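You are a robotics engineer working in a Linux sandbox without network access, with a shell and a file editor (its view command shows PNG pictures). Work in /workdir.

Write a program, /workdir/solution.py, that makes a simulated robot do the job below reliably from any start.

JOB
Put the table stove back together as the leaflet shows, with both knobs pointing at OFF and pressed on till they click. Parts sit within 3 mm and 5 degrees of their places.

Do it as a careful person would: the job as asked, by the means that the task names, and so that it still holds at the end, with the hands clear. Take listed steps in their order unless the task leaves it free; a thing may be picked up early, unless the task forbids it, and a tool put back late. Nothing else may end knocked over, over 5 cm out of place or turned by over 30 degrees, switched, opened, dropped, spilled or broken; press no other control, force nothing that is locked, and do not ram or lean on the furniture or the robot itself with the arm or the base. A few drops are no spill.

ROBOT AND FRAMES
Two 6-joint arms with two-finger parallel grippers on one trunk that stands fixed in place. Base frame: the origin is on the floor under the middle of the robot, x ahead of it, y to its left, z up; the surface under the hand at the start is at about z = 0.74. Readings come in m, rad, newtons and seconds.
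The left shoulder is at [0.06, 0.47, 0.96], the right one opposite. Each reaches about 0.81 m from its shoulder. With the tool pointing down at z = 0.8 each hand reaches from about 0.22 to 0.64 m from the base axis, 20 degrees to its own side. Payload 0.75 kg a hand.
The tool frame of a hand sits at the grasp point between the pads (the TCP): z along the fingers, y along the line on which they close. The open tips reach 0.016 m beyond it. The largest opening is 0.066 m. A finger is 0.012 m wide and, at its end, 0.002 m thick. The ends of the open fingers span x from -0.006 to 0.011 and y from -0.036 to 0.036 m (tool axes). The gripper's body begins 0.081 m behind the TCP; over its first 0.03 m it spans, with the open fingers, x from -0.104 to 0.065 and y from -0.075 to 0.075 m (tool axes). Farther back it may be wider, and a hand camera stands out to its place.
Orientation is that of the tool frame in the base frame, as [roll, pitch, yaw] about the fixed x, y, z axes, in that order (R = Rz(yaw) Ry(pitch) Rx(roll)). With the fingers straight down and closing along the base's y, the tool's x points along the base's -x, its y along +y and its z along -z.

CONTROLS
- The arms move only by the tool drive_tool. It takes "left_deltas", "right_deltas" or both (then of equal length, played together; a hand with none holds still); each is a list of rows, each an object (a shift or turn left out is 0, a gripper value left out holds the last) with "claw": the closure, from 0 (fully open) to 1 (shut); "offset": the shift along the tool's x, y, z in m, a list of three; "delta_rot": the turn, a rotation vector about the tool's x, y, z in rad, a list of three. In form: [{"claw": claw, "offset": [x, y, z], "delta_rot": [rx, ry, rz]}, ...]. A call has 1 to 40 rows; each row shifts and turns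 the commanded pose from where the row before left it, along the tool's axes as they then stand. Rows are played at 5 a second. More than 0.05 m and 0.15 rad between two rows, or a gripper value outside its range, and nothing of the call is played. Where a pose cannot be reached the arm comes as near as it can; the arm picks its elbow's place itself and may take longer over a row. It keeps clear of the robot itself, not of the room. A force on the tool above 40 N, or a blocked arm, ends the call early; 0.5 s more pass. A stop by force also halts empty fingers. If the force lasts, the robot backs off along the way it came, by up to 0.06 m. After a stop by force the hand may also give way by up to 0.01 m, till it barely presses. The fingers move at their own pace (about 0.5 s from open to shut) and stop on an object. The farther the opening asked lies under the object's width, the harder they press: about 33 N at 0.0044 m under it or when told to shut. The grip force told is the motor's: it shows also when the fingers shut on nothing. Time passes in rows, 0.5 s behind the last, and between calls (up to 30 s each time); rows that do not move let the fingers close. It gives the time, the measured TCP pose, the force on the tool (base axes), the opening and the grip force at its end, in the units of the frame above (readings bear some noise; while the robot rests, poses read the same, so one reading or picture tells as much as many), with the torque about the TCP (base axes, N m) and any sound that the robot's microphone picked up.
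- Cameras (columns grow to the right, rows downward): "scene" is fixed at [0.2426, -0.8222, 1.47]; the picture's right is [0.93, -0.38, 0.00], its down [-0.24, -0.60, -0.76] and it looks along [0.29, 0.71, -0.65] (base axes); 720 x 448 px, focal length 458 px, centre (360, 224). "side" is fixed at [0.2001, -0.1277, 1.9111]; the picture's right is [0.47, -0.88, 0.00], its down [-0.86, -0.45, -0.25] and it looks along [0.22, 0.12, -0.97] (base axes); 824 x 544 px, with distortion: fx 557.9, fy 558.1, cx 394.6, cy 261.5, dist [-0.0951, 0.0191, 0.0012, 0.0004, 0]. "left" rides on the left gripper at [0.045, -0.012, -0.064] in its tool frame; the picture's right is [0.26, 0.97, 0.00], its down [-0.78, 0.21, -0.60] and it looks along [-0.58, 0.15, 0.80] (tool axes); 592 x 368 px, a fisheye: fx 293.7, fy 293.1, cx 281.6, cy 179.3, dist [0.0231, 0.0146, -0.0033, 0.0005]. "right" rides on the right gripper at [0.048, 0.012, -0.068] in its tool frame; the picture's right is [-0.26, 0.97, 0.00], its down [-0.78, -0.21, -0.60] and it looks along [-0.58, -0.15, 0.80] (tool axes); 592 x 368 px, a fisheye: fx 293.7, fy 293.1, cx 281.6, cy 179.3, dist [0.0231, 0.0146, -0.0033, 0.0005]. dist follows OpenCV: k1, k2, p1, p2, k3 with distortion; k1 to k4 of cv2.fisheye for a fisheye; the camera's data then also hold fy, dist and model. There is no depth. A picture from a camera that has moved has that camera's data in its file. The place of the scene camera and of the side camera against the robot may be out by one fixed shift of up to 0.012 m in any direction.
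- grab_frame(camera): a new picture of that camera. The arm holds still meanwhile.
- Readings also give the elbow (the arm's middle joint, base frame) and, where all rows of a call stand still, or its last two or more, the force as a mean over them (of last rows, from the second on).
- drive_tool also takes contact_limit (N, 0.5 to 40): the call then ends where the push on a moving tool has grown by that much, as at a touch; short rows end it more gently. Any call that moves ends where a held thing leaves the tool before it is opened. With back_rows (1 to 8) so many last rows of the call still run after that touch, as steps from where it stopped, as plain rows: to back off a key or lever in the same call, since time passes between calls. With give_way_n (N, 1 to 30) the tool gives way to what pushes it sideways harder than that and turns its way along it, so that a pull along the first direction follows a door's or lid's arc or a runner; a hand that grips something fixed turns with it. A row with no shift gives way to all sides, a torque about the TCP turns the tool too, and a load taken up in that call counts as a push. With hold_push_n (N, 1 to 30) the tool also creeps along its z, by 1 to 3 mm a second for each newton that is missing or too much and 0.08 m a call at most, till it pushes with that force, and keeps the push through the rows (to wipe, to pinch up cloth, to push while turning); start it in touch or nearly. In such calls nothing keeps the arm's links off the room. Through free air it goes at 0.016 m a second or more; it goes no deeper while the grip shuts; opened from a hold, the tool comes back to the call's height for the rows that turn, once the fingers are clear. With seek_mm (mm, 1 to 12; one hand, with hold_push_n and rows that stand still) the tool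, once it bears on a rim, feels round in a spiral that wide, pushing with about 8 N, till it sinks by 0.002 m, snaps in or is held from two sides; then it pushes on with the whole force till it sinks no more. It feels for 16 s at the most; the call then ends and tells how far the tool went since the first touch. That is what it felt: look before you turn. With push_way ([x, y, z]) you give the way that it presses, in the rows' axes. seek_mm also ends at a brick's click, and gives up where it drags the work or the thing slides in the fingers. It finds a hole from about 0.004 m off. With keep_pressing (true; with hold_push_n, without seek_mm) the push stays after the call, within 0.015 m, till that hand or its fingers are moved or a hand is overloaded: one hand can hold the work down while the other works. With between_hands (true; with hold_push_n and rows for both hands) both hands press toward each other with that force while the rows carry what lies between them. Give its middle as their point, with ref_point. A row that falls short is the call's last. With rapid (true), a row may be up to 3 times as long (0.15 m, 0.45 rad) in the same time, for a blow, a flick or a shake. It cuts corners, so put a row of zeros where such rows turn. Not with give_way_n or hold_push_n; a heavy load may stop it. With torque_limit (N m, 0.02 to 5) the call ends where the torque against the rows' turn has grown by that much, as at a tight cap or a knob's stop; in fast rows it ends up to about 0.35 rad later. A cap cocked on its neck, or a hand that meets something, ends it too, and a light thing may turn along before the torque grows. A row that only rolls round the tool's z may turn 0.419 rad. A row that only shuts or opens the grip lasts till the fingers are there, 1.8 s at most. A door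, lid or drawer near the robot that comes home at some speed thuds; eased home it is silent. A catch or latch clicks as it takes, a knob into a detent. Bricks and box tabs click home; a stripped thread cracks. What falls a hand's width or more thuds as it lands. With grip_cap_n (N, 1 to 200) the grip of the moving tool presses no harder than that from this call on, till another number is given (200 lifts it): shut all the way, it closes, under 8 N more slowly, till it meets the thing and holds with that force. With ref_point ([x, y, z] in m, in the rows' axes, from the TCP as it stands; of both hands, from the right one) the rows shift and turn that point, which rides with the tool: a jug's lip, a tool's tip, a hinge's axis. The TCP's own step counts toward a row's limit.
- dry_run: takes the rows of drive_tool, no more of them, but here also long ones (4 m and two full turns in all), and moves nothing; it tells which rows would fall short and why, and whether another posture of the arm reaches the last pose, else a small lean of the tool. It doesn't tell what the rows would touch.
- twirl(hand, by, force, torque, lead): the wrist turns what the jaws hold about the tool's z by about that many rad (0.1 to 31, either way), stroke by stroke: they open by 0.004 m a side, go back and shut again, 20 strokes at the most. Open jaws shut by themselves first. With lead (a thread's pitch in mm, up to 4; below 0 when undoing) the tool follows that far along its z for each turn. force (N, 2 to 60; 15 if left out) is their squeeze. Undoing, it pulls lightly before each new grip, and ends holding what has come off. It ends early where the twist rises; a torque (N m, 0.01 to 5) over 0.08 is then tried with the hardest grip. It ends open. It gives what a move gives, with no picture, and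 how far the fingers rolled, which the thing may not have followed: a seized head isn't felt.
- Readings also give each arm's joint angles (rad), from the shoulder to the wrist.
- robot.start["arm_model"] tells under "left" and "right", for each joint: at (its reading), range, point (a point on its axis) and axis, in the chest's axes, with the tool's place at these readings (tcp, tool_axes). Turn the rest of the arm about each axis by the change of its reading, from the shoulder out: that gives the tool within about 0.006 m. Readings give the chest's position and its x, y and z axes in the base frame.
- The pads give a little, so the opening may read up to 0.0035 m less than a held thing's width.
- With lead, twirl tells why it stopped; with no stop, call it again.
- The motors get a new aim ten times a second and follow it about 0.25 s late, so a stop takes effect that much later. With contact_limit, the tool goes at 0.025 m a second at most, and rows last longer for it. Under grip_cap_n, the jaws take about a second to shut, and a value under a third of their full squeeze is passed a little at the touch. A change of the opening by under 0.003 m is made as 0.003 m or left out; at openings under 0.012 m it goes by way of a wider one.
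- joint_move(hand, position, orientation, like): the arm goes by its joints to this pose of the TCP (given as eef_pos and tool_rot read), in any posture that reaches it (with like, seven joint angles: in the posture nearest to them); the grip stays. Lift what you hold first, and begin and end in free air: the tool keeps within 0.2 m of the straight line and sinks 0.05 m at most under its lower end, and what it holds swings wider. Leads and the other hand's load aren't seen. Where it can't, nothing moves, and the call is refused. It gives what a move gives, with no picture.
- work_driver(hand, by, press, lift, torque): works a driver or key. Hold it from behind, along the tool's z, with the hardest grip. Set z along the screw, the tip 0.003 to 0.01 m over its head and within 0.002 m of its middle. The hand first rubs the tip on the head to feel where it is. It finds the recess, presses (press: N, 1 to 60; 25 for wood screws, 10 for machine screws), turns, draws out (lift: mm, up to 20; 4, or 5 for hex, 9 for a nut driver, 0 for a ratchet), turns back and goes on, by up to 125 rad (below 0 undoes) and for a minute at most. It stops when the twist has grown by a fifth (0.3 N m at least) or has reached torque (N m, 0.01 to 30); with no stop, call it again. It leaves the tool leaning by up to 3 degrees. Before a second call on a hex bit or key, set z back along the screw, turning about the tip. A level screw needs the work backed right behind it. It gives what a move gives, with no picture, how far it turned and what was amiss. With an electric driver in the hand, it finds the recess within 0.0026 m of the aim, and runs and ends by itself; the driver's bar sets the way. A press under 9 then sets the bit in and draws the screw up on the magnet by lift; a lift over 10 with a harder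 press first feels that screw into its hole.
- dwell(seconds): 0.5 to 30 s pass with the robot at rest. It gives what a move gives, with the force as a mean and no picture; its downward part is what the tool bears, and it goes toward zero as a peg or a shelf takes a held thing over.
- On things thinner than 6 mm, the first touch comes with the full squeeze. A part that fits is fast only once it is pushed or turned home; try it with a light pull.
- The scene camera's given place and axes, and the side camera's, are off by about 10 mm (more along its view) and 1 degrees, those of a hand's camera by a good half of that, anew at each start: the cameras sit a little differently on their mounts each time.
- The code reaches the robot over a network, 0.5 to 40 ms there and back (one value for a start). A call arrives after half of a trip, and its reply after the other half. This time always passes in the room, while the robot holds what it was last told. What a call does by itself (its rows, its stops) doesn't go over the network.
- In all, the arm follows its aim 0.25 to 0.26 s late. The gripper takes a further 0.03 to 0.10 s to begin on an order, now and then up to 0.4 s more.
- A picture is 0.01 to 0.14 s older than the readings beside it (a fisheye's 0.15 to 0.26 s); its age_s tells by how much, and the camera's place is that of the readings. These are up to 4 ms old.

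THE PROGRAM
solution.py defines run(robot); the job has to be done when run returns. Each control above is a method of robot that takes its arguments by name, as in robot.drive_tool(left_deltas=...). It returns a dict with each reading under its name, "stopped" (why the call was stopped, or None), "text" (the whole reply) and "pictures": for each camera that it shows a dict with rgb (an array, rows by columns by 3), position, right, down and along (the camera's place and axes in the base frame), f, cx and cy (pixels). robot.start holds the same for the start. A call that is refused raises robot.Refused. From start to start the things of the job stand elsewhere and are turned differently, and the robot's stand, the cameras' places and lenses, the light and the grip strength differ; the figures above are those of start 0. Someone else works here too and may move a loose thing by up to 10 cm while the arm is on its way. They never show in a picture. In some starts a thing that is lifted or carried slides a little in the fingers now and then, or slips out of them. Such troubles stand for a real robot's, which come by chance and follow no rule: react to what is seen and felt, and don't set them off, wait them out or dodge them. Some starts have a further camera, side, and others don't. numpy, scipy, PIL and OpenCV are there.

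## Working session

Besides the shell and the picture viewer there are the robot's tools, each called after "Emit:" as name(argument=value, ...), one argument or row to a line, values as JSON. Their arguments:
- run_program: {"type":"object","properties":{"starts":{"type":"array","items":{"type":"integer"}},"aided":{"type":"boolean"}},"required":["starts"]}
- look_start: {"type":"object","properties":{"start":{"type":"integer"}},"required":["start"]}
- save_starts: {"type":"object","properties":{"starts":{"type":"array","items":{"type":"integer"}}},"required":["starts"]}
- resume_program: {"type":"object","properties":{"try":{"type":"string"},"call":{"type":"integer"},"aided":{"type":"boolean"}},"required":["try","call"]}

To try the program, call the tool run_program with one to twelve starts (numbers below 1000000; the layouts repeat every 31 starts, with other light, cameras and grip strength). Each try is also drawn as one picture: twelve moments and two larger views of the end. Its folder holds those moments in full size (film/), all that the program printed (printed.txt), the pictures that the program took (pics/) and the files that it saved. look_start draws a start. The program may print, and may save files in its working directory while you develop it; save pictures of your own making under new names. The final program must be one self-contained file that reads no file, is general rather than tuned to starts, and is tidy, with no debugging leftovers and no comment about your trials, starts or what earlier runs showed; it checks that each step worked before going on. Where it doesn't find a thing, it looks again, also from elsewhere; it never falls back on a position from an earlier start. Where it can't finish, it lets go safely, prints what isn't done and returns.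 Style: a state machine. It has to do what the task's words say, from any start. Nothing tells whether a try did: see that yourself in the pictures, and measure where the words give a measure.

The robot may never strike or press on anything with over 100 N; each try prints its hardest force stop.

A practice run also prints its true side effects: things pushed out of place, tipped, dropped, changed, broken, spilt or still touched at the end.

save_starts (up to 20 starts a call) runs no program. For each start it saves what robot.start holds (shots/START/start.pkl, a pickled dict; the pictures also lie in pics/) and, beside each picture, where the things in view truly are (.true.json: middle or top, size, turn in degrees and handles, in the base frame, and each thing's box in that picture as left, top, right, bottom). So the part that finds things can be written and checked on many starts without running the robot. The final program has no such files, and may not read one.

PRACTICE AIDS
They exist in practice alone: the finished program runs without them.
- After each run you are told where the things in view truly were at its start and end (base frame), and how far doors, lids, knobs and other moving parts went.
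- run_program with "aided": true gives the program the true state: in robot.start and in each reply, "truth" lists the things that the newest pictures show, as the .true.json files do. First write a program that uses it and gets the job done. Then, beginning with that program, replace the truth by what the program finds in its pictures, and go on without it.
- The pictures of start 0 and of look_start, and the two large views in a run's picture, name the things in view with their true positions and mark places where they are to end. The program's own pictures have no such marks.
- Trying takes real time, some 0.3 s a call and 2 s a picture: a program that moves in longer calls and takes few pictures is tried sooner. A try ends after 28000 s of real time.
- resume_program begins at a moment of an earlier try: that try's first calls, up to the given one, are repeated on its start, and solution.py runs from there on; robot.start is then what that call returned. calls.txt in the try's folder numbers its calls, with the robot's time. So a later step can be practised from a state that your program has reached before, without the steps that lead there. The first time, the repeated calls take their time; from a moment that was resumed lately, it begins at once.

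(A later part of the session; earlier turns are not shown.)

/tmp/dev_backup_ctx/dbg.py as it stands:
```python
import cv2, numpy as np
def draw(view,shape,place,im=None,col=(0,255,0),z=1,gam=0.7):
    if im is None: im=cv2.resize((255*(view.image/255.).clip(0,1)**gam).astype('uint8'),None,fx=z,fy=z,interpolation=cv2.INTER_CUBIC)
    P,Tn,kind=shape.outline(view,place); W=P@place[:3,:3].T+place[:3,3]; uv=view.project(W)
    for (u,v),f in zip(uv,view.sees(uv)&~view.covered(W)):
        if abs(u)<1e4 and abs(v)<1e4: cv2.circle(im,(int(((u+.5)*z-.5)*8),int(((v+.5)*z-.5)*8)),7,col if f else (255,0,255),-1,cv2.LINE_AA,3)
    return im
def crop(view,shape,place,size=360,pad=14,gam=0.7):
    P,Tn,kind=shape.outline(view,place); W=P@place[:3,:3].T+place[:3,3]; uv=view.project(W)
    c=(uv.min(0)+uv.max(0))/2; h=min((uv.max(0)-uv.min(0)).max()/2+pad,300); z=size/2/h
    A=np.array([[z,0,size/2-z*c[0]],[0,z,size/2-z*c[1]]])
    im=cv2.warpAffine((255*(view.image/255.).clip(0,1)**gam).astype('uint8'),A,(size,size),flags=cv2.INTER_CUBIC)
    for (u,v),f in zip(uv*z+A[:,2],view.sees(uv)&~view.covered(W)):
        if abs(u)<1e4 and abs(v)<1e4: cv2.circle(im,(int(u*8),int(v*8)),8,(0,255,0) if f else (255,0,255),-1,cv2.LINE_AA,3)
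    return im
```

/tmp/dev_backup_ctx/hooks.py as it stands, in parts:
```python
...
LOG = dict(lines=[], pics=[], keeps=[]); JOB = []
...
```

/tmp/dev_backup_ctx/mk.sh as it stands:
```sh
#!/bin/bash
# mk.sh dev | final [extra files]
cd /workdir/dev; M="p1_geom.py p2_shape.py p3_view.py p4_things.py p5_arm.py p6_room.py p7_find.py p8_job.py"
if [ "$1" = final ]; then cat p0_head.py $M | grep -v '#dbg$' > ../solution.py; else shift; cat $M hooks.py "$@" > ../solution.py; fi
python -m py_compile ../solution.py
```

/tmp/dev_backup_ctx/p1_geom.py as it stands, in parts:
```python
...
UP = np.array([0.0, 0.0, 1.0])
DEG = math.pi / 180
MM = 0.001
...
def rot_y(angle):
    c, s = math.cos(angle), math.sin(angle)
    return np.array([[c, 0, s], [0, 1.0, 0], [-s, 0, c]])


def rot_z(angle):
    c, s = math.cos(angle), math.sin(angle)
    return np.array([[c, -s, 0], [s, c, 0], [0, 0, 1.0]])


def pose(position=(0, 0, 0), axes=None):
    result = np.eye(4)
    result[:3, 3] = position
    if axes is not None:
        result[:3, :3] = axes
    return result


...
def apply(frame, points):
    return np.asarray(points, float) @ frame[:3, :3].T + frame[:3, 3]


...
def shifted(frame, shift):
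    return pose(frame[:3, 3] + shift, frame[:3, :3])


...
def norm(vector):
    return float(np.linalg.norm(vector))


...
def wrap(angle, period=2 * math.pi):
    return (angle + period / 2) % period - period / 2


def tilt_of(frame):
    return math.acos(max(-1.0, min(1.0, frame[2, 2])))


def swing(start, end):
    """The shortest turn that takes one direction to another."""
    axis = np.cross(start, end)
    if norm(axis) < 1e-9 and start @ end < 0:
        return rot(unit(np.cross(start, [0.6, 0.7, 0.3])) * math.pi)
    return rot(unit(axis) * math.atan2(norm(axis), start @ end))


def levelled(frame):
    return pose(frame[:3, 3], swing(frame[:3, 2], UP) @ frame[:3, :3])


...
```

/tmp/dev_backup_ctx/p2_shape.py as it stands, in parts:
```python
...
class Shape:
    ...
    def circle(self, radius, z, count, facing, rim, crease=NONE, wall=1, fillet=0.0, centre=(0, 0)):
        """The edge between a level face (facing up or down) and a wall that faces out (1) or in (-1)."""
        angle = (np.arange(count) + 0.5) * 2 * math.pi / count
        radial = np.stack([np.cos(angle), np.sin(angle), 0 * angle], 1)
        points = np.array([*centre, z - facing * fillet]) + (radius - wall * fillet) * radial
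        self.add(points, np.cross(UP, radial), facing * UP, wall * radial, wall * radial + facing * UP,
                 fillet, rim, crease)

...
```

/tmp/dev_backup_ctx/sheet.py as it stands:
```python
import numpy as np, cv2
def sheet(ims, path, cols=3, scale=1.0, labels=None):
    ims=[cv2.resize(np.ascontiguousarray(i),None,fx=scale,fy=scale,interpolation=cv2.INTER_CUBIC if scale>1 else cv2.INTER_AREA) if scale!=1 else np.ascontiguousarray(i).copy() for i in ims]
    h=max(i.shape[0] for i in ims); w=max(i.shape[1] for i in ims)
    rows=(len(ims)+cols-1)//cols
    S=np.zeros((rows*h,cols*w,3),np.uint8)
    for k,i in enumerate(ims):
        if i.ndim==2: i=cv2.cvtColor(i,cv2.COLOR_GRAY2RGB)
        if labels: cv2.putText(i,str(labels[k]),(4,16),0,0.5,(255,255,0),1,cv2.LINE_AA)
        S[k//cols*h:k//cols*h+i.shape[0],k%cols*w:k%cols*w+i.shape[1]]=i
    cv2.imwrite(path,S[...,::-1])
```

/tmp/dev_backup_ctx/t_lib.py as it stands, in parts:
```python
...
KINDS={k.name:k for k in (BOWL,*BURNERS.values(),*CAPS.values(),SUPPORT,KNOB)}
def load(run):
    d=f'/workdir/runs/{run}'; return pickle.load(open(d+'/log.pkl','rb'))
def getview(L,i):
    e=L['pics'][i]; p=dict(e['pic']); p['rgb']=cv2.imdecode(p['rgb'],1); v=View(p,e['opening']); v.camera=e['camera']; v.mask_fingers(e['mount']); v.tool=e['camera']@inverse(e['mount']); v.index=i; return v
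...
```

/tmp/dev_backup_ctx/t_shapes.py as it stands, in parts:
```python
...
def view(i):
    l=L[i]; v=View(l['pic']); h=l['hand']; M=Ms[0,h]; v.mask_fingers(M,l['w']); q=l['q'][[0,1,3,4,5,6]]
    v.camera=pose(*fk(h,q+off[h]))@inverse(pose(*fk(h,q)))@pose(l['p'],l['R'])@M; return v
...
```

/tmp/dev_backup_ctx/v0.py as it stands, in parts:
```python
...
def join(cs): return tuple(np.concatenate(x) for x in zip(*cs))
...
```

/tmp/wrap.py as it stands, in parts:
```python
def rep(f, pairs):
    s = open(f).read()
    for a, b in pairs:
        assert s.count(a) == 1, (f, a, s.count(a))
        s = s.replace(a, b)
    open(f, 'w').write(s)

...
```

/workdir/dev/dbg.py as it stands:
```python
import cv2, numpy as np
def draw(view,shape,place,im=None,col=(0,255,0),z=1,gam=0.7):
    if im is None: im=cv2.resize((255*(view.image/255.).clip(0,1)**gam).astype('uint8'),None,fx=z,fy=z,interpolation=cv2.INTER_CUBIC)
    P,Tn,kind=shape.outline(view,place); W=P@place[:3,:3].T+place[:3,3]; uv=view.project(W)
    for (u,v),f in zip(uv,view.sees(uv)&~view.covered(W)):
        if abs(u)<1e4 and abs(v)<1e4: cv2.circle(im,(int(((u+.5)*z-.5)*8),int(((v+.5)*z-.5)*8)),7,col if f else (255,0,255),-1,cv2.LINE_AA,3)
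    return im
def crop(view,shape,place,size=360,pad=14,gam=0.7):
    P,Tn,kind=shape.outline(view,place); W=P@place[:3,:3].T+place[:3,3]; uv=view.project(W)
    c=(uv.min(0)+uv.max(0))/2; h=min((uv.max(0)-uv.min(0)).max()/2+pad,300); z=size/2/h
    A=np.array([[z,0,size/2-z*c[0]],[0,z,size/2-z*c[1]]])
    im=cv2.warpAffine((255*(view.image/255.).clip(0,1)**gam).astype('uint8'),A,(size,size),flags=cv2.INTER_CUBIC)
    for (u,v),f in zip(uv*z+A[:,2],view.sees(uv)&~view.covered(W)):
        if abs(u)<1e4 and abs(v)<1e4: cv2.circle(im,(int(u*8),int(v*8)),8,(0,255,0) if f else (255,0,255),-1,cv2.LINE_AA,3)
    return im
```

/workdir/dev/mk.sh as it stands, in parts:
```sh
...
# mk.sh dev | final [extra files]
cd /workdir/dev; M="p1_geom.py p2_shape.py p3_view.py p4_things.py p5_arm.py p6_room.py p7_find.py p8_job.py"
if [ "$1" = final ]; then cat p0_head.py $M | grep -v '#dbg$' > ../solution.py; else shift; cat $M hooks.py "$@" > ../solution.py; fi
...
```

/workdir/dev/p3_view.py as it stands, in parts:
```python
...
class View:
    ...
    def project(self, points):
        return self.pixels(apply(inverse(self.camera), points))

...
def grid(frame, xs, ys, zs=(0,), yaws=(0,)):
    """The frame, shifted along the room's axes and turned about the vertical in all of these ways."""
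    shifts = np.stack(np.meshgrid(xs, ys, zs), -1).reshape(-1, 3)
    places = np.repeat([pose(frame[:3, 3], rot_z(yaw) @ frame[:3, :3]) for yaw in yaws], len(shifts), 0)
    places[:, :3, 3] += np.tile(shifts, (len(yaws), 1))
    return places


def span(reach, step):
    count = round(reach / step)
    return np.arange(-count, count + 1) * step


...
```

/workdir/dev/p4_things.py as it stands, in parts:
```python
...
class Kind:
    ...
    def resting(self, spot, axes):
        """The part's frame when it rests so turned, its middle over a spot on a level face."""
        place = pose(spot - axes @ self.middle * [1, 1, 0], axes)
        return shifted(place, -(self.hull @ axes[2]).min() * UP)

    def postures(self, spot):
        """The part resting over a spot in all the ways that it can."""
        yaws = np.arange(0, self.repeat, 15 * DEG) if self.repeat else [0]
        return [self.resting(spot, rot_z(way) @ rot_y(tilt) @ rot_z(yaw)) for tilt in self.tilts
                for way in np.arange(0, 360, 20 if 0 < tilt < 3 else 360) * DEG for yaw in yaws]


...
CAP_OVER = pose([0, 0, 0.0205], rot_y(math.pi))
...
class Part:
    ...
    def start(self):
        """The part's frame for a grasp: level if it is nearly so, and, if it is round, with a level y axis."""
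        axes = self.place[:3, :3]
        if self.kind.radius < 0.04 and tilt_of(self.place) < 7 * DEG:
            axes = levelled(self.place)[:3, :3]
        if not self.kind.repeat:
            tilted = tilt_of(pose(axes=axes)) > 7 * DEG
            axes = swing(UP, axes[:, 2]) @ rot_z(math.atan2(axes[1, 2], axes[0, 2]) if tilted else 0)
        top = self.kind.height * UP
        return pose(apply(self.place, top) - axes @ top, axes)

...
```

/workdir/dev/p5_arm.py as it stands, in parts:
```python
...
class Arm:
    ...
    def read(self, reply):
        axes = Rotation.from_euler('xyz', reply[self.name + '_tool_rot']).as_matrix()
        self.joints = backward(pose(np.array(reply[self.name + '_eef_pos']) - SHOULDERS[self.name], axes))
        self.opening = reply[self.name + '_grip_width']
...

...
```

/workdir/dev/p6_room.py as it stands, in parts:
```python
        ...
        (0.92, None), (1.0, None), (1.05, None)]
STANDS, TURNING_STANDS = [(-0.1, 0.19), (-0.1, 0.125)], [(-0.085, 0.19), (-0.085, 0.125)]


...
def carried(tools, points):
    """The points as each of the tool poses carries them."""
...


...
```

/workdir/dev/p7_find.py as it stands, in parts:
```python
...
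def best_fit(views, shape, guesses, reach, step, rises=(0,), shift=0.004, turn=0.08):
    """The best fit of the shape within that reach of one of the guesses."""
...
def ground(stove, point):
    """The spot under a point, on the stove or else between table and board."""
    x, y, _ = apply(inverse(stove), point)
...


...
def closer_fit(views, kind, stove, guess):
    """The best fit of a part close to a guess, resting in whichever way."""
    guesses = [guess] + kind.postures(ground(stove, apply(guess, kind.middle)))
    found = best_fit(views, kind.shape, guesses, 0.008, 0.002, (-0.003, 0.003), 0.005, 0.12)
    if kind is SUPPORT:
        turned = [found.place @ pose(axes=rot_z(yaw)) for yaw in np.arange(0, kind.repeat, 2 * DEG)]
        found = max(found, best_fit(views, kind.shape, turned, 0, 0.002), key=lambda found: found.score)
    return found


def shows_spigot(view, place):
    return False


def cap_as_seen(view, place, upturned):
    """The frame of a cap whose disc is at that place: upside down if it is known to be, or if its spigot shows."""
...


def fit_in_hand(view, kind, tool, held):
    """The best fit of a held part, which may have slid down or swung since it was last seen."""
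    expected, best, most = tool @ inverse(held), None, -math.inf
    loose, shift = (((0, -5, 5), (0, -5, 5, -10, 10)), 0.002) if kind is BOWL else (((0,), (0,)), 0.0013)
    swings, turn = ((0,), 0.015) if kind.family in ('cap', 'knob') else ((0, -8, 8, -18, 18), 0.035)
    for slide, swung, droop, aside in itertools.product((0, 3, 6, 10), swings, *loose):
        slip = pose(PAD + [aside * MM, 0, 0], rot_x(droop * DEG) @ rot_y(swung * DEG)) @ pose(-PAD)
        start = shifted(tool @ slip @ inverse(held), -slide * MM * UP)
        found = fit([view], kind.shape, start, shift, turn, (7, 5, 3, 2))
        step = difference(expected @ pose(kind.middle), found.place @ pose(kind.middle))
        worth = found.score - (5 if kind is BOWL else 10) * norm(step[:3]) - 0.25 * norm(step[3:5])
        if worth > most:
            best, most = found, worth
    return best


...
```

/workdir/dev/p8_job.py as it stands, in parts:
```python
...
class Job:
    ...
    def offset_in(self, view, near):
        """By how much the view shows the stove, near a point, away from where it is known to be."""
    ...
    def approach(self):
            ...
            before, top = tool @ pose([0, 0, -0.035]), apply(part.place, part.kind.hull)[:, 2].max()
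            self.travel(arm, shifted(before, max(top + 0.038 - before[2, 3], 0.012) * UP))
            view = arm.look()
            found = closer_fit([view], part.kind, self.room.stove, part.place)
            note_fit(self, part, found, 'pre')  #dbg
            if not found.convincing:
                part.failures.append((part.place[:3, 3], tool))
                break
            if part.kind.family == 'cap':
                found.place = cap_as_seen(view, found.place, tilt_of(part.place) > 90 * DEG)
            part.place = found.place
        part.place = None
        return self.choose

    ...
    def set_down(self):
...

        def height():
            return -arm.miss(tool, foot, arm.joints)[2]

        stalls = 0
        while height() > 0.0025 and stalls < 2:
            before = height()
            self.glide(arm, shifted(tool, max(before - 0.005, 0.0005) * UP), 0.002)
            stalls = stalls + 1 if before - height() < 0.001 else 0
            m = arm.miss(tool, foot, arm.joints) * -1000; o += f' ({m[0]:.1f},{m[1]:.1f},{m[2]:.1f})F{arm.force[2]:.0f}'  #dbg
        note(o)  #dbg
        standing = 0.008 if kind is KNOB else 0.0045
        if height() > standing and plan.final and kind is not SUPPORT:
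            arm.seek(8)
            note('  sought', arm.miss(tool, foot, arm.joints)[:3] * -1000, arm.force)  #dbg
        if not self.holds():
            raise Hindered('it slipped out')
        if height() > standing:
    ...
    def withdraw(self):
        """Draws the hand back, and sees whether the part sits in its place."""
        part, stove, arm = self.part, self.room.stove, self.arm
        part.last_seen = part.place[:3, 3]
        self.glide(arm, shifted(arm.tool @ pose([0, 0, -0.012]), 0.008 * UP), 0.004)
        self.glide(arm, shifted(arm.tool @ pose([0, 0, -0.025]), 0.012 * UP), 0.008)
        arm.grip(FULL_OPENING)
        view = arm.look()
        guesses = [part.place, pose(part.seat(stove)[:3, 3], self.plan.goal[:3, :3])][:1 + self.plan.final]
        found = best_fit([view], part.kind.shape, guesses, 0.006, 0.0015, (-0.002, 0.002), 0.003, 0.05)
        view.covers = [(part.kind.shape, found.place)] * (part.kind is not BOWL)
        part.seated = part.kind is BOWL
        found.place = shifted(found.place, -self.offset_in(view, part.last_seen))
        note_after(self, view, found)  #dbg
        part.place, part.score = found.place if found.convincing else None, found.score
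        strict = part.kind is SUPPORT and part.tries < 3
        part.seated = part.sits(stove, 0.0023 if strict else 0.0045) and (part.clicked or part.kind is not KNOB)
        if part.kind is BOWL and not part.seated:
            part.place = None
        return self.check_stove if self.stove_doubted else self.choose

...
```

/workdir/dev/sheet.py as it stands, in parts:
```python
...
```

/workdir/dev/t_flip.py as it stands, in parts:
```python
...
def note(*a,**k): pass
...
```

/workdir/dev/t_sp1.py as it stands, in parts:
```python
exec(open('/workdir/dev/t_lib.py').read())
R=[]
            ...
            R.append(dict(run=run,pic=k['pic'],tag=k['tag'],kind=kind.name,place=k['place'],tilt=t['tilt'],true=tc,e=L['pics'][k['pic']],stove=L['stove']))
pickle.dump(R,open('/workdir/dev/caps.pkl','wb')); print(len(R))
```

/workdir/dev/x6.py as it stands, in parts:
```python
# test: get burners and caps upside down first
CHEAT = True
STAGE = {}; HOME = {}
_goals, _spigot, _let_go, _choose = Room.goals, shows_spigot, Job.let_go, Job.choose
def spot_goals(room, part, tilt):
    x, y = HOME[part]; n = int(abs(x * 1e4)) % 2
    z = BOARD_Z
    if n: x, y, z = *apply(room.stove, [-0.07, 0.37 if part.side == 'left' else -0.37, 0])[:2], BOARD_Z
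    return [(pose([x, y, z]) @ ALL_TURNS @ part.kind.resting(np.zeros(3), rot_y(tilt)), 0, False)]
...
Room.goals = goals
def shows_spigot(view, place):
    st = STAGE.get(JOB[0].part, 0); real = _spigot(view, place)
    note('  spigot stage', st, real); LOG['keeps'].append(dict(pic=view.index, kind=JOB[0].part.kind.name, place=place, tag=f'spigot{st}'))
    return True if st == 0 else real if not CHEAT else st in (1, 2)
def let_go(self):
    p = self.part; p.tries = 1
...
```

```bash
cd /workdir/dev; cat > t_sp2.py <<'EOF'
exec(open('/workdir/dev/t_lib.py').read())
R=pickle.load(open('/workdir/dev/caps.pkl','rb')); out={}
def stats(v,over):
    ang=np.arange(96)*2*math.pi/96; rad=np.stack([np.cos(ang),np.sin(ang),0*ang],1)
    places=grid(over,span(.005,.0005),span(.005,.0005)); g=np.log(v.image.mean(-1)+10)
    radii=(11.7+np.arange(-2,2.01,.5))*MM
    px=v.project(carried(places,(radii[:,None,None]*rad).reshape(-1,3))).astype(np.float32)
    P=cv2.remap(g,px,None,cv2.INTER_LINEAR).reshape(len(places),len(radii),12,8).mean(-1)
    D=np.diff(P,2,axis=1); a=np.sqrt((D**2).mean(1))
    x=np.linspace(-1,1,len(radii)); A=np.stack([x**0,x],1); Q=np.eye(len(x))-A@np.linalg.pinv(A)
    b=np.sqrt((np.einsum('ij,njk->nik',Q,P)**2).mean(1))
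    A=np.stack([x**0,x,x*x],1); Q=np.eye(len(x))-A@np.linalg.pinv(A)
    c=np.sqrt((np.einsum('ij,njk->nik',Q,P)**2).mean(1))
    return [100*np.median(a,1).max(),100*np.median(b,1).max(),100*np.median(c,1).max(),100*np.sort(b,1)[:,3:].mean(1).max(),100*np.exp(np.log(b).mean(1)).max()]
for r in R:
    if r['tag']=='inspect' or 35<r['tilt']<140: continue
    v=getview({'pics':[r['e']]},0); p=r['place']; over=p if tilt_of(p)>90*DEG else p@CAP_OVER
    out.setdefault((r['tag'],r['tilt']>90),[]).append((*stats(v,over),r['run'],r['pic']))
for k,x in sorted(out.items()):
    print(k,len(x))
    for j in range(len(x[0])-2):
        y=sorted(x,key=lambda a:a[j]*(1 if k[1] else -1)); print('   ',j,' '.join(f'{a[j]:.2f}({a[-2][1:3]}_{a[-2][9:]}:{a[-1]})' for a in y[:4]),f'med {np.median([a[j] for a in x]):.2f}')
EOF
export OMP_NUM_THREADS=1; python t_sp2.py
```

```text
('after', False) 86
    0 1.95(35_105:123) 1.90(32_32:51) 1.80(31_10:44) 1.79(28_19:43) med 0.86
    1 3.41(31_20:44) 3.03(31_10:44) 2.93(30_10:47) 2.91(33_48:73) med 0.97
    2 1.34(32_34:51) 1.25(31_10:44) 1.24(30_23:47) 1.23(28_19:43) med 0.61
    3 6.17(31_20:44) 5.43(30_20:43) 5.34(35_105:123) 5.28(32_34:51) med 2.66
    4 2.25(35_105:123) 2.22(32_34:51) 2.15(28_19:43) 1.96(30_20:43) med 0.96
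('after', True) 7
    0 3.20(35_105:139) 4.42(35_0:92) 4.59(35_0:128) 6.08(35_105:106) med 6.08
    1 5.61(35_105:139) 6.76(35_0:128) 7.29(35_105:106) 7.62(35_0:92) med 7.62
    2 3.34(35_105:139) 4.29(35_0:128) 4.49(35_0:92) 4.71(35_105:106) med 4.71
    3 8.69(35_0:128) 9.25(35_105:139) 10.06(35_0:92) 10.20(35_105:106) med 10.20
    4 4.97(35_105:139) 6.21(35_0:128) 6.73(35_0:92) 7.42(35_105:106) med 7.42
('load', False) 191
    0 4.59(35_105:122) 4.27(33_47:64) 4.21(31_26:44) 4.20(32_32:50) med 1.48
    1 5.77(30_20:42) 5.05(30_18:44) 4.80(31_20:43) 4.73(35_105:122) med 1.41
    2 2.55(31_20:43) 2.53(35_105:122) 2.26(30_23:46) 2.26(33_47:64) med 0.78
    3 16.05(33_47:64) 11.46(31_20:43) 11.39(30_20:42) 10.89(33_47:63) med 4.94
    4 4.41(33_47:64) 3.53(30_28:42) 3.50(35_105:122) 3.45(31_23:47) med 1.43
('load', True) 24
    0 4.38(35_105:134) 4.99(35_105:138) 5.83(35_105:133) 6.08(35_0:123) med 9.19
    1 5.78(35_105:134) 6.38(35_105:138) 6.50(35_0:127) 6.58(35_0:123) med 8.92
    2 3.73(35_105:134) 4.14(35_105:138) 4.16(35_105:133) 4.18(35_105:101) med 6.18
    3 9.72(35_105:133) 9.89(35_0:127) 10.04(35_0:123) 10.38(35_0:97) med 11.80
    4 4.91(35_105:138) 5.25(35_105:133) 5.27(35_105:134) 5.28(35_15:124) med 7.68
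('pre', False) 123
    0 2.57(30_20:40) 2.40(32_36:40) 2.31(32_32:48) 2.31(35_15:89) med 0.89
    1 4.31(32_32:48) 4.05(32_35:43) 3.95(30_29:49) 3.95(30_20:40) med 0.78
    2 2.08(30_20:40) 1.82(32_32:48) 1.71(30_29:49) 1.67(32_34:48) med 0.56
    3 25.65(30_26:41) 10.05(32_32:48) 9.75(35_15:88) 9.69(31_15:41) med 3.51
    4 2.89(30_20:40) 2.79(32_34:48) 2.78(28_19:40) 2.76(32_32:48) med 1.06
('pre', True) 16
    0 1.76(35_105:144) 2.78(35_105:131) 4.25(35_105:132) 4.79(35_0:96) med 6.22
    1 3.40(35_105:144) 4.11(35_105:131) 5.73(35_105:99) 6.66(35_0:96) med 7.86
    2 1.42(35_105:144) 2.44(35_105:131) 3.74(35_15:112) 3.75(35_15:122) med 4.09
    3 5.82(35_105:131) 8.38(35_105:99) 8.81(35_0:132) 8.89(35_105:145) med 10.21
    4 2.81(35_105:144) 3.87(35_105:131) 4.85(35_105:132) 5.58(35_15:112) med 6.92
```

```bash
cd /workdir/dev; cat > t_sp2.py <<'EOF'
exec(open('/workdir/dev/t_lib.py').read())
R=pickle.load(open('/workdir/dev/caps.pkl','rb')); out={}
def stats(v,over,kind):
    ang=np.arange(96)*2*math.pi/96; rad=np.stack([np.cos(ang),np.sin(ang),0*ang],1)
    g=np.log(v.image.mean(-1)+10)
    mask=np.zeros(g.shape,np.uint8); cv2.fillConvexPoly(mask,np.rint(v.project(apply(over,rad*(kind.radius-.0025)+.0065*UP))).astype(np.int32),1)
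    g=np.where((mask>0)&v.clear,g,np.nan).astype(np.float32); res=[]
    mid=apply(over,[0,0,.0065]); 
    for o in (over,pose(mid,rot_y(math.pi))@pose([0,0,-.0065])):
        places=grid(o,span(.004,.0005),span(.004,.0005))
        radii=(11.7+np.arange(-2,2.01,.5))*MM
        px=v.project(carried(places,(radii[:,None,None]*rad).reshape(-1,3))).astype(np.float32)
        P=cv2.remap(g,px,None,cv2.INTER_LINEAR).reshape(len(places),len(radii),12,8).mean(-1)
        x=np.linspace(-1,1,len(radii)); A=np.stack([x**0,x,x*x],1); Q=np.eye(len(x))-A@np.linalg.pinv(A)
        c=np.sort(np.nan_to_num(np.sqrt((np.einsum('ij,njk->nik',Q,P)**2).mean(1))),1)
        res+=[100*c[:,j].max() for j in (5,6,7)]
    return res
for r in R:
    if r['tag'] in('inspect','load') or 35<r['tilt']<140: continue
    v=getview({'pics':[r['e']]},0); p=r['place']; over=p if tilt_of(p)>90*DEG else p@CAP_OVER
    out.setdefault((r['tag'],r['tilt']>90),[]).append((*stats(v,over,KINDS[r['kind']]),r['run'],r['pic']))
for k,x in sorted(out.items()):
    print(k,len(x))
    for j in range(len(x[0])-2):
        y=sorted(x,key=lambda a:a[j]*(1 if k[1] else -1)); print('   ',j,' '.join(f'{a[j]:.2f}({a[-2][1:3]}_{a[-2][9:]}:{a[-1]})' for a in y[:4]),f'med {np.median([a[j] for a in x]):.2f}')
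EOF
export OMP_NUM_THREADS=1; python t_sp2.py
```

```text
('after', False) 86
    0 1.04(28_12:52) 1.02(32_34:51) 0.99(33_50:71) 0.86(35_105:123) med 0.42
    1 1.19(28_12:52) 1.17(32_34:51) 1.13(33_50:71) 0.91(35_105:123) med 0.47
    2 1.35(28_12:52) 1.19(32_34:51) 1.17(33_50:71) 1.09(32_31:49) med 0.52
    3 1.07(28_12:52) 0.97(33_50:71) 0.89(35_105:123) 0.86(30_18:49) med 0.43
    4 1.23(28_12:52) 1.15(33_50:71) 0.94(35_105:123) 0.91(33_48:73) med 0.46
    5 1.33(28_12:52) 1.15(33_50:71) 1.01(35_105:123) 1.00(30_23:47) med 0.49
('after', True) 7
    0 2.46(35_105:139) 4.13(35_0:128) 4.45(35_0:92) 4.59(35_105:106) med 4.59
    1 4.56(35_0:128) 4.58(35_0:92) 4.73(35_105:139) 4.88(35_105:106) med 4.88
    2 5.12(35_0:92) 5.29(35_105:139) 5.57(35_0:128) 5.87(35_105:106) med 5.87
    3 2.36(35_105:139) 3.84(35_0:128) 4.43(35_0:92) 4.54(35_105:106) med 4.54
    4 3.29(35_105:139) 4.63(35_0:128) 4.99(35_0:92) 5.13(35_105:106) med 5.13
    5 5.12(35_105:139) 5.30(35_0:128) 5.36(35_0:92) 6.00(35_105:106) med 6.00
('pre', False) 123
    0 1.03(35_105:92) 0.92(35_105:120) 0.80(31_2:48) 0.80(33_50:64) med 0.34
    1 1.04(35_105:92) 0.98(35_105:120) 0.89(33_50:64) 0.87(31_2:48) med 0.38
    2 1.07(35_105:92) 1.05(33_50:64) 1.00(35_105:120) 1.00(31_2:48) med 0.40
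    3 0.95(35_105:92) 0.93(35_105:120) 0.81(31_2:48) 0.79(33_50:64) med 0.34
    4 1.04(35_105:92) 1.02(35_105:120) 0.88(33_50:64) 0.88(31_2:48) med 0.37
    5 1.07(35_105:92) 1.06(35_105:120) 1.01(33_50:64) 0.98(31_2:48) med 0.41
('pre', True) 16
    0 1.11(35_105:144) 1.38(35_105:131) 3.37(35_15:112) 3.62(35_105:145) med 3.97
    1 1.58(35_105:144) 2.84(35_105:131) 4.01(35_15:112) 4.08(35_0:132) med 4.66
    2 2.69(35_105:144) 2.95(35_105:131) 4.68(35_0:132) 5.21(35_105:99) med 5.94
    3 0.78(35_105:144) 2.33(35_105:131) 3.37(35_15:112) 3.57(35_105:145) med 3.89
    4 0.93(35_105:144) 2.59(35_105:131) 3.95(35_15:112) 4.02(35_15:122) med 4.64
    5 1.12(35_105:144) 2.74(35_105:131) 4.60(35_0:132) 5.17(35_105:99) med 6.12
```

```bash
cd /workdir/dev; cat > /tmp/e3.py <<'EOF'
exec(open('/tmp/wrap.py').read().split("rep('p3_view.py'")[0])
s=open('p7_find.py').read(); a=s.index('def shows_spigot'); b=s.index('def fit_in_hand(')
s=s[:a]+'''def side_up(view, kind, place):
    """The place, but upside down for a cap that shows the rim of its spigot: a sharp edge on much of a circle."""
    if kind.family != 'cap' or tilt_of(place) > 90 * DEG:
        return place
    over, spokes = place @ CAP_OVER, np.array([rot_z(k * math.pi / 48)[:, 0] for k in range(96)])
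    face = np.zeros(view.clear.shape, np.uint8)
    border = view.project(apply(over, (kind.radius - 0.0025) * spokes + 0.0065 * UP))
    cv2.fillConvexPoly(face, np.rint(border).astype(np.int32), 1)
    shades = np.where(face & view.clear, np.log(view.image.mean(-1) + 10), np.nan).astype(np.float32)
    across = span(2, 0.5)
    rings = (11.7 + across[:, None, None]) * MM * spokes
    pixels = view.project(carried(grid(over, span(0.004, 0.0005), span(0.004, 0.0005)), rings.reshape(-1, 3)))
    arcs = cv2.remap(shades, pixels.astype(np.float32), None, cv2.INTER_LINEAR).reshape(-1, len(across), 12, 8).mean(-1)
    smooth = np.vander(across, 3)
    sharpness = np.nan_to_num((arcs - smooth @ np.linalg.pinv(smooth) @ arcs).std(1))
    note(f'  spigot {np.sort(sharpness)[:, 7].max() * 100:.2f}')  #dbg
    return over if np.sort(sharpness)[:, 7].max() > 0.02 else place


'''+s[b:]
open('p7_find.py','w').write(s)
rep('p7_find.py', [
('''    guesses = [guess] + kind.postures(ground(stove, apply(guess, kind.middle)))
    found = best_fit(views, kind.shape, guesses, 0.008''','''    spot, upturned = ground(stove, apply(guess, kind.middle)), kind.family == 'cap' and tilt_of(guess) > 90 * DEG
    guesses = [guess] + ([kind.resting(spot, rot_y(math.pi))] if upturned else kind.postures(spot))
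    found = best_fit(views, kind.shape, guesses, 0.008'''),
])
rep('p8_job.py', [
('''            if part.kind.family == 'cap':
                found.place = cap_as_seen(view, found.place, tilt_of(part.place) > 90 * DEG)
            part.place = found.place
''','''            part.place = side_up(view, part.kind, found.place)
'''),
('''        found.place = shifted(found.place, -self.offset_in(view, part.last_seen))
''','''        found.place = shifted(side_up(view, part.kind, found.place), -self.offset_in(view, part.last_seen))
'''),
('''            stalls = stalls + 1 if before - height() < 0.001 else 0
''','''            stalls = stalls + (2 if arm.force[2] > 15 else 1) if before - height() < 0.001 else 0
'''),
])
rep('p4_things.py', [
('''        axes = self.place[:3, :3]
        if self.kind.radius < 0.04 and tilt_of(self.place) < 7 * DEG:
            axes = levelled(self.place)[:3, :3]
        if not self.kind.repeat:
            tilted = tilt_of(pose(axes=axes)) > 7 * DEG
''','''        axes = self.place[:3, :3]
        tilted = norm(axes[:2, 2]) > math.sin(7 * DEG)
        if self.kind.radius < 0.04 and not tilted:
            axes = swing(axes[:, 2], np.sign(axes[2, 2]) * UP) @ axes
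        if not self.kind.repeat:
'''),
])
rep('p6_room.py', [
("STANDS, TURNING_STANDS = [(-0.1, 0.19), (-0.1, 0.125)], [(-0.085, 0.19), (-0.085, 0.125)]\n",
 "# Free spots on the left half of the stove: to stand a lying part up, and to turn an upturned one over\nSTANDS, TURNING_STANDS = [(-0.1, 0.19), (-0.1, 0.125)], [(-0.072, 0.17), (-0.072, 0.125)]\n"),
])
EOF
python /tmp/e3.py; grep -n "levelled" p[1-8]_*.py | grep -v _old; export OMP_NUM_THREADS=1; python t_flip.py 0 10 16 15 7 17 18
```

```text
p1_geom.py:100:def levelled(frame):
p1_geom.py:105:    axes = levelled(frame)
0 left small burner: [l c2.1 35>-66 tilt79 y190] [l c1.0 -24>55 tilt0 y190] [l c0.1 10>10 tilt0 y122] 6.8s
0 right large burner: [r c2.4 40>-72 tilt68 y-189] [r c0.6 -39>30 tilt0 y-122] 5.5s
0 left small cap: [l c2.3 45>-63 tilt72 y177] [l c0.3 10>10 tilt0 y122] 7.1s
0 right large cap: [r c2.8 40>-68 tilt72 y-177] [r c0.3 10>10 tilt0 y-122] 6.9s
10 left small burner: [l c2.2 40>-61 tilt79 y189] [l c3.6 32>90 tilt0 y190] [l c4.5 60>60 tilt0 y122] 6.3s
10 right large burner: [r c2.1 45>-67 tilt68 y-167] [r c1.2 10>70 tilt0 y-190] [r c0.5 30>30 tilt0 y-122] 4.7s
10 left small cap: [l c2.2 45>-63 tilt72 y171] [l c3.5 60>60 tilt0 y122] 7.0s
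10 right large cap: [r c2.0 40>-68 tilt72 y-176] [r c0.6 30>30 tilt0 y-122] 4.0s
16 left small burner: [l c2.3 35>-66 tilt79 y190] [l c0.9 -39>40 tilt0 y122] 3.3s
16 right large burner: [r c2.3 40>-72 tilt68 y-177] [r c1.0 -8>60 tilt0 y-190] [r c0.2 20>20 tilt0 y-122] 7.1s
16 left small cap: [l c2.7 -35>73 tilt72 y177] [l c0.2 -0>-0 tilt0 y122] 6.4s
16 right large cap: [r c3.0 -20>88 tilt72 y-169] [r c0.4 20>20 tilt0 y-122] 7.0s
15 left small burner: [l c2.1 35>-66 tilt79 y190] [l c1.2 -17>65 tilt0 y190] [l c0.3 25>25 tilt0 y122] 4.8s
15 right large burner: [r c2.2 45>-67 tilt68 y-177] [r c1.3 12>80 tilt0 y-190] [r c0.9 35>35 tilt0 y-122] 7.5s
15 left small cap: [l c2.3 45>-63 tilt72 y176] [l c0.4 25>25 tilt0 y122] 6.4s
15 right large cap: [r c2.2 -30>78 tilt72 y-170] [r c0.9 40>40 tilt0 y-122] 7.1s
7 left small burner: [l c2.1 40>-61 tilt79 y190] [l c1.1 -21>60 tilt0 y190] [l c0.2 20>20 tilt0 y122] 6.4s
7 right large burner: [r c2.1 45>-67 tilt68 y-167] [r c1.0 -8>60 tilt0 y-190] [r c0.2 20>20 tilt0 y-122] 6.3s
7 left small cap: [l c2.1 45>-63 tilt72 y177] [l c0.4 20>20 tilt0 y122] 6.4s
7 right large cap: [r c2.0 40>-68 tilt72 y-169] [r c0.4 20>20 tilt0 y-122] 4.4s
17 left small burner: [l c2.0 40>-61 tilt79 y190] [l c1.2 -13>70 tilt0 y190] [l c0.4 25>25 tilt0 y122] 7.2s
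17 right large burner: [r c2.3 40>-72 tilt68 y-188] [r c0.9 -18>50 tilt0 y-190] [r c0.1 15>15 tilt0 y-122] 4.5s
17 left small cap: [l c2.1 45>-63 tilt72 y177] [l c0.5 25>25 tilt0 y122] 6.7s
17 right large cap: [r c2.3 40>-68 tilt72 y-169] [r c0.3 15>15 tilt0 y-122] 6.4s
18 left small burner: [l c2.0 40>-61 tilt79 y190] [l c1.5 12>85 tilt0 y190] [l c0.9 35>35 tilt0 y122] 6.4s
18 right large burner: [r c2.2 45>-67 tilt68 y-167] [r c1.1 -3>65 tilt0 y-190] [r c0.3 25>25 tilt0 y-122] 4.4s
18 left small cap: [l c2.1 -30>78 tilt72 y170] [l c0.9 40>40 tilt0 y122] 6.7s
18 right large cap: [r c2.1 40>-68 tilt72 y-169] [r c0.4 25>25 tilt0 y-122] 6.4s
```

```bash
cd /workdir/dev; python - <<'EOF'
exec(open('/tmp/wrap.py').read().split("rep('p3_view.py'")[0])
rep('p1_geom.py', [('''def levelled(frame):
    return pose(frame[:3, 3], swing(frame[:3, 2], UP) @ frame[:3, :3])


''',''),("    axes = levelled(frame)\n","    axes = swing(frame[:3, 2], UP) @ frame[:3, :3]\n")])
rep('x6.py', [("CHEAT = True\n",""),("Room.goals, shows_spigot,","Room.goals, side_up,"),
('''def shows_spigot(view, place):
    st = STAGE.get(JOB[0].part, 0); real = _spigot(view, place)
    note('  spigot stage', st, real); LOG['keeps'].append(dict(pic=view.index, kind=JOB[0].part.kind.name, place=place, tag=f'spigot{st}'))
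    return True if st == 0 else real if not CHEAT else st in (1, 2)
''','''def side_up(view, kind, place):
    st = STAGE.get(JOB[0].part, 0)
    if kind.family == 'cap' and st == 0 and tilt_of(place) < 1.5: return place @ CAP_OVER
    return _spigot(view, kind, place)
'''),
("[-0.07, 0.37 if","[-0.15, 0.33 if")])
EOF
grep -n levelled *.py | grep -v "_old\|before" | head; ./mk.sh dev x6.py
```

```text
ex7.py:70:    a.glide(shifted(a.tool,.002*UP)); P=a.tool@inverse(G); a.grip(opening); a.glide(shifted(a.tool,.02*UP),.005); a.glide(a.tool@pose([0,0,-.05])); f=s.refit(s.look(a,tag+' after'),shape,levelled(P),'after',.006); print('   in seat',difference(S,f.place)*1000)
t_knob.py:8:            (pa,ta),(pb,tb)=tr(a),tr(b); R=levelled(a['place'])[:3,:3]
t_pre.py:15:        ax=k['place'][:3,:3] if t['tilt']>3 else levelled(k['place'])[:3,:3]
x0.py:70:    a.glide(shifted(a.tool,.002*UP)); P=a.tool@inverse(G); a.grip(opening); a.glide(shifted(a.tool,.02*UP),.005); a.glide(a.tool@pose([0,0,-.05])); f=s.refit(s.look(a,tag+' after'),shape,levelled(P),'after',.006); print('   in seat',difference(S,f.place)*1000)
```

Emit:
run_program(
  starts=[10,47,18,56],
  aided=true,
)

```text
start 10: the program ran to its end; ended at 448 s after 264 calls; force stops 0; side effects: none; picture: runs/036_start10/film.png
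truly, at the start (base frame, m): table stove middle [0.66, -0.1, 0.782], turned -90.0 degrees; drip bowl middle [0.528, 0.289, 0.757], turned -88.0 degrees; pan support middle [0.742, 0.374, 0.766], turned 74.0 degrees; small burner middle [0.43, 0.135, 0.76], turned 89.0 degrees; small burner cap middle [0.431, 0.02, 0.755], turned 116.0 degrees; drip bowl middle [0.478, -0.535, 0.757], turned -6.0 degrees; pan support middle [0.698, -0.465, 0.767], turned -45.0 degrees; large burner middle [0.453, -0.301, 0.768], turned -45.0 degrees; large burner cap middle [0.519, -0.402, 0.755], turned -9.0 degrees; stove knob middle [0.465, -0.069, 0.762], turned -125.0 degrees; stove knob middle [0.465, -0.131, 0.762], turned -55.0 degrees; narrow white board middle [0.465, -0.1, 0.744], turned -90.0 degrees
truly, at the end (base frame, m): table stove middle [0.66, -0.1, 0.782], turned -90.0 degrees; drip bowl middle [0.686, 0.022, 0.8], turned -165.0 degrees; pan support middle [0.742, 0.374, 0.766], turned 74.0 degrees; small burner middle [0.588, 0.071, 0.828], turned -139.0 degrees; small burner cap middle [0.431, 0.02, 0.755], turned 116.0 degrees; drip bowl middle [0.688, -0.221, 0.8], turned 94.0 degrees; pan support middle [0.698, -0.465, 0.767], turned -45.0 degrees; large burner middle [0.453, -0.301, 0.768], turned -45.0 degrees; large burner cap middle [0.519, -0.402, 0.755], turned -9.0 degrees; stove knob middle [0.465, -0.069, 0.762], turned -125.0 degrees; stove knob middle [0.465, -0.131, 0.762], turned -55.0 degrees; white cake box right front ear middle [0.511, 0.549, 0.741], turned to -0.0 degrees (shut 90.0, open 0.0); white cake box inner wall middle [0.458, 0.66, 0.741], turned to -0.0 degrees (shut 90.0, open 0.0); white cake box wall top middle [0.485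, 0.66, 0.741], turned to -0.0 degrees (shut 90.0, open 0.0); white cake box front wall middle [0.513, 0.66, 0.741], turned to -0.0 degrees (shut 90.0, open 0.0); long grey board middle [0.61, -0.465, 0.744], turned -90.0 degrees
truly, parts that move: white cake box right side turns from 90 (shut) to 0 (open) degrees: -0 at the start, -0 to -0 on the way, -0 at the end; white cake box right front ear turns from 90 (shut) to 0 (open) degrees: -0 at the start, -0 to -0 on the way, -0 at the end; white cake box right back ear turns from 90 (shut) to 0 (open) degrees: 0 at the start, 0 to 0 on the way, 0 at the end; white cake box inner wall turns from 90 (shut) to 0 (open) degrees: -0 at the start, -0 to -0 on the way, -0 at the end; white cake box wall top turns from 90 (shut) to 0 (open) degrees: -0 at the start, -0 to -0 on the way, -0 at the end; white cake box front wall turns from 90 (shut) to 0 (open) degrees: -0 at the start, -0 to -0 on the way, -0 at the end; white cake box right lid wing turns from 90 (shut) to 0 (open) degrees: 0 at the start, 0 to 0 on the way, 0 at the end
not done: the left small burner is not in its place
not done: the right large burner is not in its place
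not done: the left small cap is not in its place
not done: the right large cap is not in its place
not done: the left pan support is not in its place
not done: the right pan support is not in its place
not done: the left knob is not in its place
not done: the right knob is not in its place
tries [1, 1, 9, 0, 0, 0, 0, 0, 0, 0] cpu 82

start 47: the program ran to its end; ended at 907 s after 528 calls; force stops 0; side effects: none; picture: runs/036_start47/film.png
truly, at the start (base frame, m): table stove middle [0.51, 0.06, 0.782], turned -90.0 degrees; drip bowl middle [0.337, 0.441, 0.757], turned 164.0 degrees; pan support middle [0.609, 0.478, 0.766], turned 175.0 degrees; small burner middle [0.313, 0.259, 0.768], turned -153.0 degrees; small burner cap middle [0.293, 0.182, 0.755], turned 28.0 degrees; drip bowl middle [0.343, -0.296, 0.757], turned -91.0 degrees; pan support middle [0.53, -0.283, 0.767], turned -92.0 degrees; large burner middle [0.296, -0.135, 0.768], turned -35.0 degrees; large burner cap middle [0.309, -0.034, 0.755], turned -89.0 degrees; stove knob middle [0.307, 0.087, 0.762], turned -124.0 degrees; stove knob middle [0.308, 0.025, 0.762], turned -54.0 degrees; narrow white board middle [0.307, 0.056, 0.744], turned -89.0 degrees; long grey board middle [0.443, -0.298, 0.744], turned -91.0 degrees
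truly, at the end (base frame, m): table stove middle [0.51, 0.06, 0.782], turned -90.0 degrees; drip bowl middle [0.537, 0.181, 0.8], turned -96.0 degrees; pan support middle [0.609, 0.478, 0.766], turned 175.0 degrees; small burner middle [0.535, 0.182, 0.805], turned -76.0 degrees; small burner cap middle [0.293, 0.182, 0.755], turned 28.0 degrees; drip bowl middle [0.536, -0.061, 0.8], turned -134.0 degrees; pan support middle [0.53, -0.283, 0.767], turned -92.0 degrees; large burner middle [0.438, -0.111, 0.831], turned 92.0 degrees; large burner cap middle [0.309, -0.034, 0.755], turned -89.0 degrees; stove knob middle [0.307, 0.087, 0.762], turned -124.0 degrees; stove knob middle [0.308, 0.025, 0.762], turned -54.0 degrees; long white board middle [0.482, 0.426, 0.744], turned -93.0 degrees; long grey board middle [0.443, -0.298, 0.744], turned -91.0 degrees; white cake box right front ear middle [0.361, 0.699, 0.741], turned to -0.0 degrees (shut 90.0, open 0.0); folded orange t-shirt middle [0.605, -0.525, 0.771], turned -89.0 degrees; white cake box right side middle [0.468, 0.699, 0.741], turned to -0.0 degrees (shut 90.0, open 0.0)
truly, parts that move: white cake box right side turns from 90 (shut) to 0 (open) degrees: -0 at the start, -0 to -0 on the way, -0 at the end; white cake box right back ear turns from 90 (shut) to 0 (open) degrees: 0 at the start, 0 to 0 on the way, 0 at the end; white cake box right front ear turns from 90 (shut) to 0 (open) degrees: -0 at the start, -0 to -0 on the way, -0 at the end; white cake box inner wall turns from 90 (shut) to 0 (open) degrees: -0 at the start, -0 to -0 on the way, -0 at the end
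not done: the right large burner is not in its place
not done: the left small cap is not in its place
not done: the right large cap is not in its place
not done: the left pan support is not in its place
not done: the right pan support is not in its place
not done: the left knob is not in its place
not done: the right knob is not in its place
tries [1, 1, 1, 9, 0, 0, 0, 0, 0, 0] cpu 120

start 18: the program ran to its end; ended at 440 s after 253 calls; force stops 0; side effects: none; picture: runs/036_start18/film.png
truly, at the start (base frame, m): table stove middle [0.61, -0.05, 0.782], turned -90.0 degrees; drip bowl middle [0.442, 0.383, 0.757], turned 134.0 degrees; pan support middle [0.72, 0.423, 0.765], turned -84.0 degrees; small burner middle [0.378, 0.155, 0.768], turned 159.0 degrees; small burner cap middle [0.394, 0.046, 0.755], turned -91.0 degrees; drip bowl middle [0.416, -0.503, 0.757], turned -94.0 degrees; pan support middle [0.648, -0.415, 0.767], turned -45.0 degrees; large burner middle [0.39, -0.28, 0.76], turned 64.0 degrees; large burner cap middle [0.392, -0.134, 0.755], turned -91.0 degrees; stove knob middle [0.393, -0.013, 0.762], turned -126.0 degrees; stove knob middle [0.393, -0.075, 0.762], turned -56.0 degrees; narrow white board middle [0.393, -0.044, 0.744], turned -91.0 degrees; long white board middle [0.575, 0.353, 0.744], turned -91.0 degrees
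truly, at the end (base frame, m): table stove middle [0.61, -0.05, 0.782], turned -90.0 degrees; drip bowl middle [0.638, 0.071, 0.8], turned -5.0 degrees; pan support middle [0.72, 0.423, 0.765], turned -84.0 degrees; small burner middle [0.536, 0.12, 0.828], turned -34.0 degrees; small burner cap middle [0.394, 0.046, 0.755], turned -91.0 degrees; drip bowl middle [0.638, -0.172, 0.8], turned 5.0 degrees; pan support middle [0.648, -0.415, 0.767], turned -45.0 degrees; large burner middle [0.39, -0.28, 0.76], turned 64.0 degrees; large burner cap middle [0.392, -0.134, 0.755], turned -91.0 degrees; stove knob middle [0.393, -0.013, 0.762], turned -126.0 degrees; stove knob middle [0.392, -0.075, 0.762], turned -56.0 degrees; white cake box right front ear middle [0.461, 0.599, 0.741], turned to -0.0 degrees (shut 90.0, open 0.0); white cake box inner wall middle [0.408, 0.71, 0.741], turned to -0.0 degrees (shut 90.0, open 0.0); long grey board middle [0.56, -0.415, 0.744], turned -90.0 degrees; white cake box wall top middle [0.435, 0.71, 0.741], turned to -0.0 degrees (shut 90.0, open 0.0); white cake box front wall middle [0.463, 0.71, 0.741], turned to -0.0 degrees (shut 90.0, open 0.0)
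truly, parts that move: white cake box right side turns from 90 (shut) to 0 (open) degrees: -0 at the start, -0 to -0 on the way, -0 at the end; white cake box right back ear turns from 90 (shut) to 0 (open) degrees: 0 at the start, 0 to 0 on the way, 0 at the end; white cake box right front ear turns from 90 (shut) to 0 (open) degrees: -0 at the start, -0 to -0 on the way, -0 at the end; white cake box inner wall turns from 90 (shut) to 0 (open) degrees: -0 at the start, -0 to -0 on the way, -0 at the end; white cake box wall top turns from 90 (shut) to 0 (open) degrees: -0 at the start, -0 to -0 on the way, -0 at the end; white cake box front wall turns from 90 (shut) to 0 (open) degrees: -0 at the start, -0 to -0 on the way, -0 at the end; white cake box right lid wing turns from 90 (shut) to 0 (open) degrees: 0 at the start, 0 to 0 on the way, 0 at the end
not done: the left small burner is not in its place
not done: the right large burner is not in its place
not done: the left small cap is not in its place
not done: the right large cap is not in its place
not done: the left pan support is not in its place
not done: the right pan support is not in its place
not done: the left knob is not in its place
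not done: the right knob is not in its place
tries [1, 1, 9, 0, 0, 0, 0, 0, 0, 0] cpu 83

start 56: the program ran to its end; ended at 1857 s after 1124 calls; force stops 1, the hardest at 42 N; side effects: none; picture: runs/036_start56/film.png
truly, at the start (base frame, m): table stove middle [0.56, 0.0, 0.782], turned -90.0 degrees; drip bowl middle [0.416, 0.39, 0.757], turned -93.0 degrees; pan support middle [0.668, 0.444, 0.765], turned 17.0 degrees; small burner middle [0.346, 0.153, 0.768], turned 5.0 degrees; small burner cap middle [0.365, 0.09, 0.755], turned -90.0 degrees; drip bowl middle [0.359, -0.434, 0.757], turned 168.0 degrees; pan support middle [0.598, -0.365, 0.767], turned -45.0 degrees; large burner middle [0.338, -0.238, 0.764], turned -180.0 degrees; large burner cap middle [0.356, -0.11, 0.755], turned 1.0 degrees; stove knob middle [0.365, 0.031, 0.762], turned -125.0 degrees; stove knob middle [0.365, -0.031, 0.762], turned -55.0 degrees; narrow white board middle [0.365, 0.0, 0.744], turned -90.0 degrees; long white board middle [0.516, 0.384, 0.744], turned -93.0 degrees; long grey board middle [0.51, -0.365, 0.744], turned -90.0 degrees
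truly, at the end (base frame, m): table stove middle [0.561, 0.001, 0.782], turned -90.0 degrees; drip bowl middle [0.587, 0.123, 0.8], turned -95.0 degrees; pan support middle [0.668, 0.444, 0.765], turned 17.0 degrees; small burner middle [0.586, 0.123, 0.805], turned -73.0 degrees; small burner cap middle [0.586, 0.123, 0.826], turned 32.0 degrees; drip bowl middle [0.59, -0.121, 0.8], turned -25.0 degrees; pan support middle [0.596, -0.365, 0.767], turned -45.0 degrees; large burner middle [0.588, -0.121, 0.805], turned 96.0 degrees; large burner cap middle [0.588, -0.121, 0.826], turned -66.0 degrees; stove knob middle [0.365, 0.031, 0.762], turned -125.0 degrees; stove knob middle [0.365, -0.031, 0.762], turned -55.0 degrees; stove leaflet middle [0.812, 0.016, 0.873], turned -89.0 degrees; long grey board middle [0.506, -0.366, 0.744], turned -90.0 degrees; narrow white board middle [0.365, 0.001, 0.744], turned -90.0 degrees; white cake box right front ear middle [0.411, 0.649, 0.741], turned to -0.0 degrees (shut 90.0, open 0.0); long white board middle [0.516, 0.384, 0.744], turned -93.0 degrees
truly, parts that move: white cake box right side turns from 90 (shut) to 0 (open) degrees: -0 at the start, -0 to -0 on the way, -0 at the end; white cake box right back ear turns from 90 (shut) to 0 (open) degrees: 0 at the start, 0 to 0 on the way, 0 at the end; white cake box right front ear turns from 90 (shut) to 0 (open) degrees: -0 at the start, -0 to -0 on the way, -0 at the end; white cake box inner wall turns from 90 (shut) to 0 (open) degrees: -0 at the start, -0 to -0 on the way, -0 at the end; white cake box wall top turns from 90 (shut) to 0 (open) degrees: -0 at the start, -0 to -0 on the way, -0 at the end
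tries [2, 1, 1, 1, 1, 1, 0, 0, 0, 0] cpu 190
```

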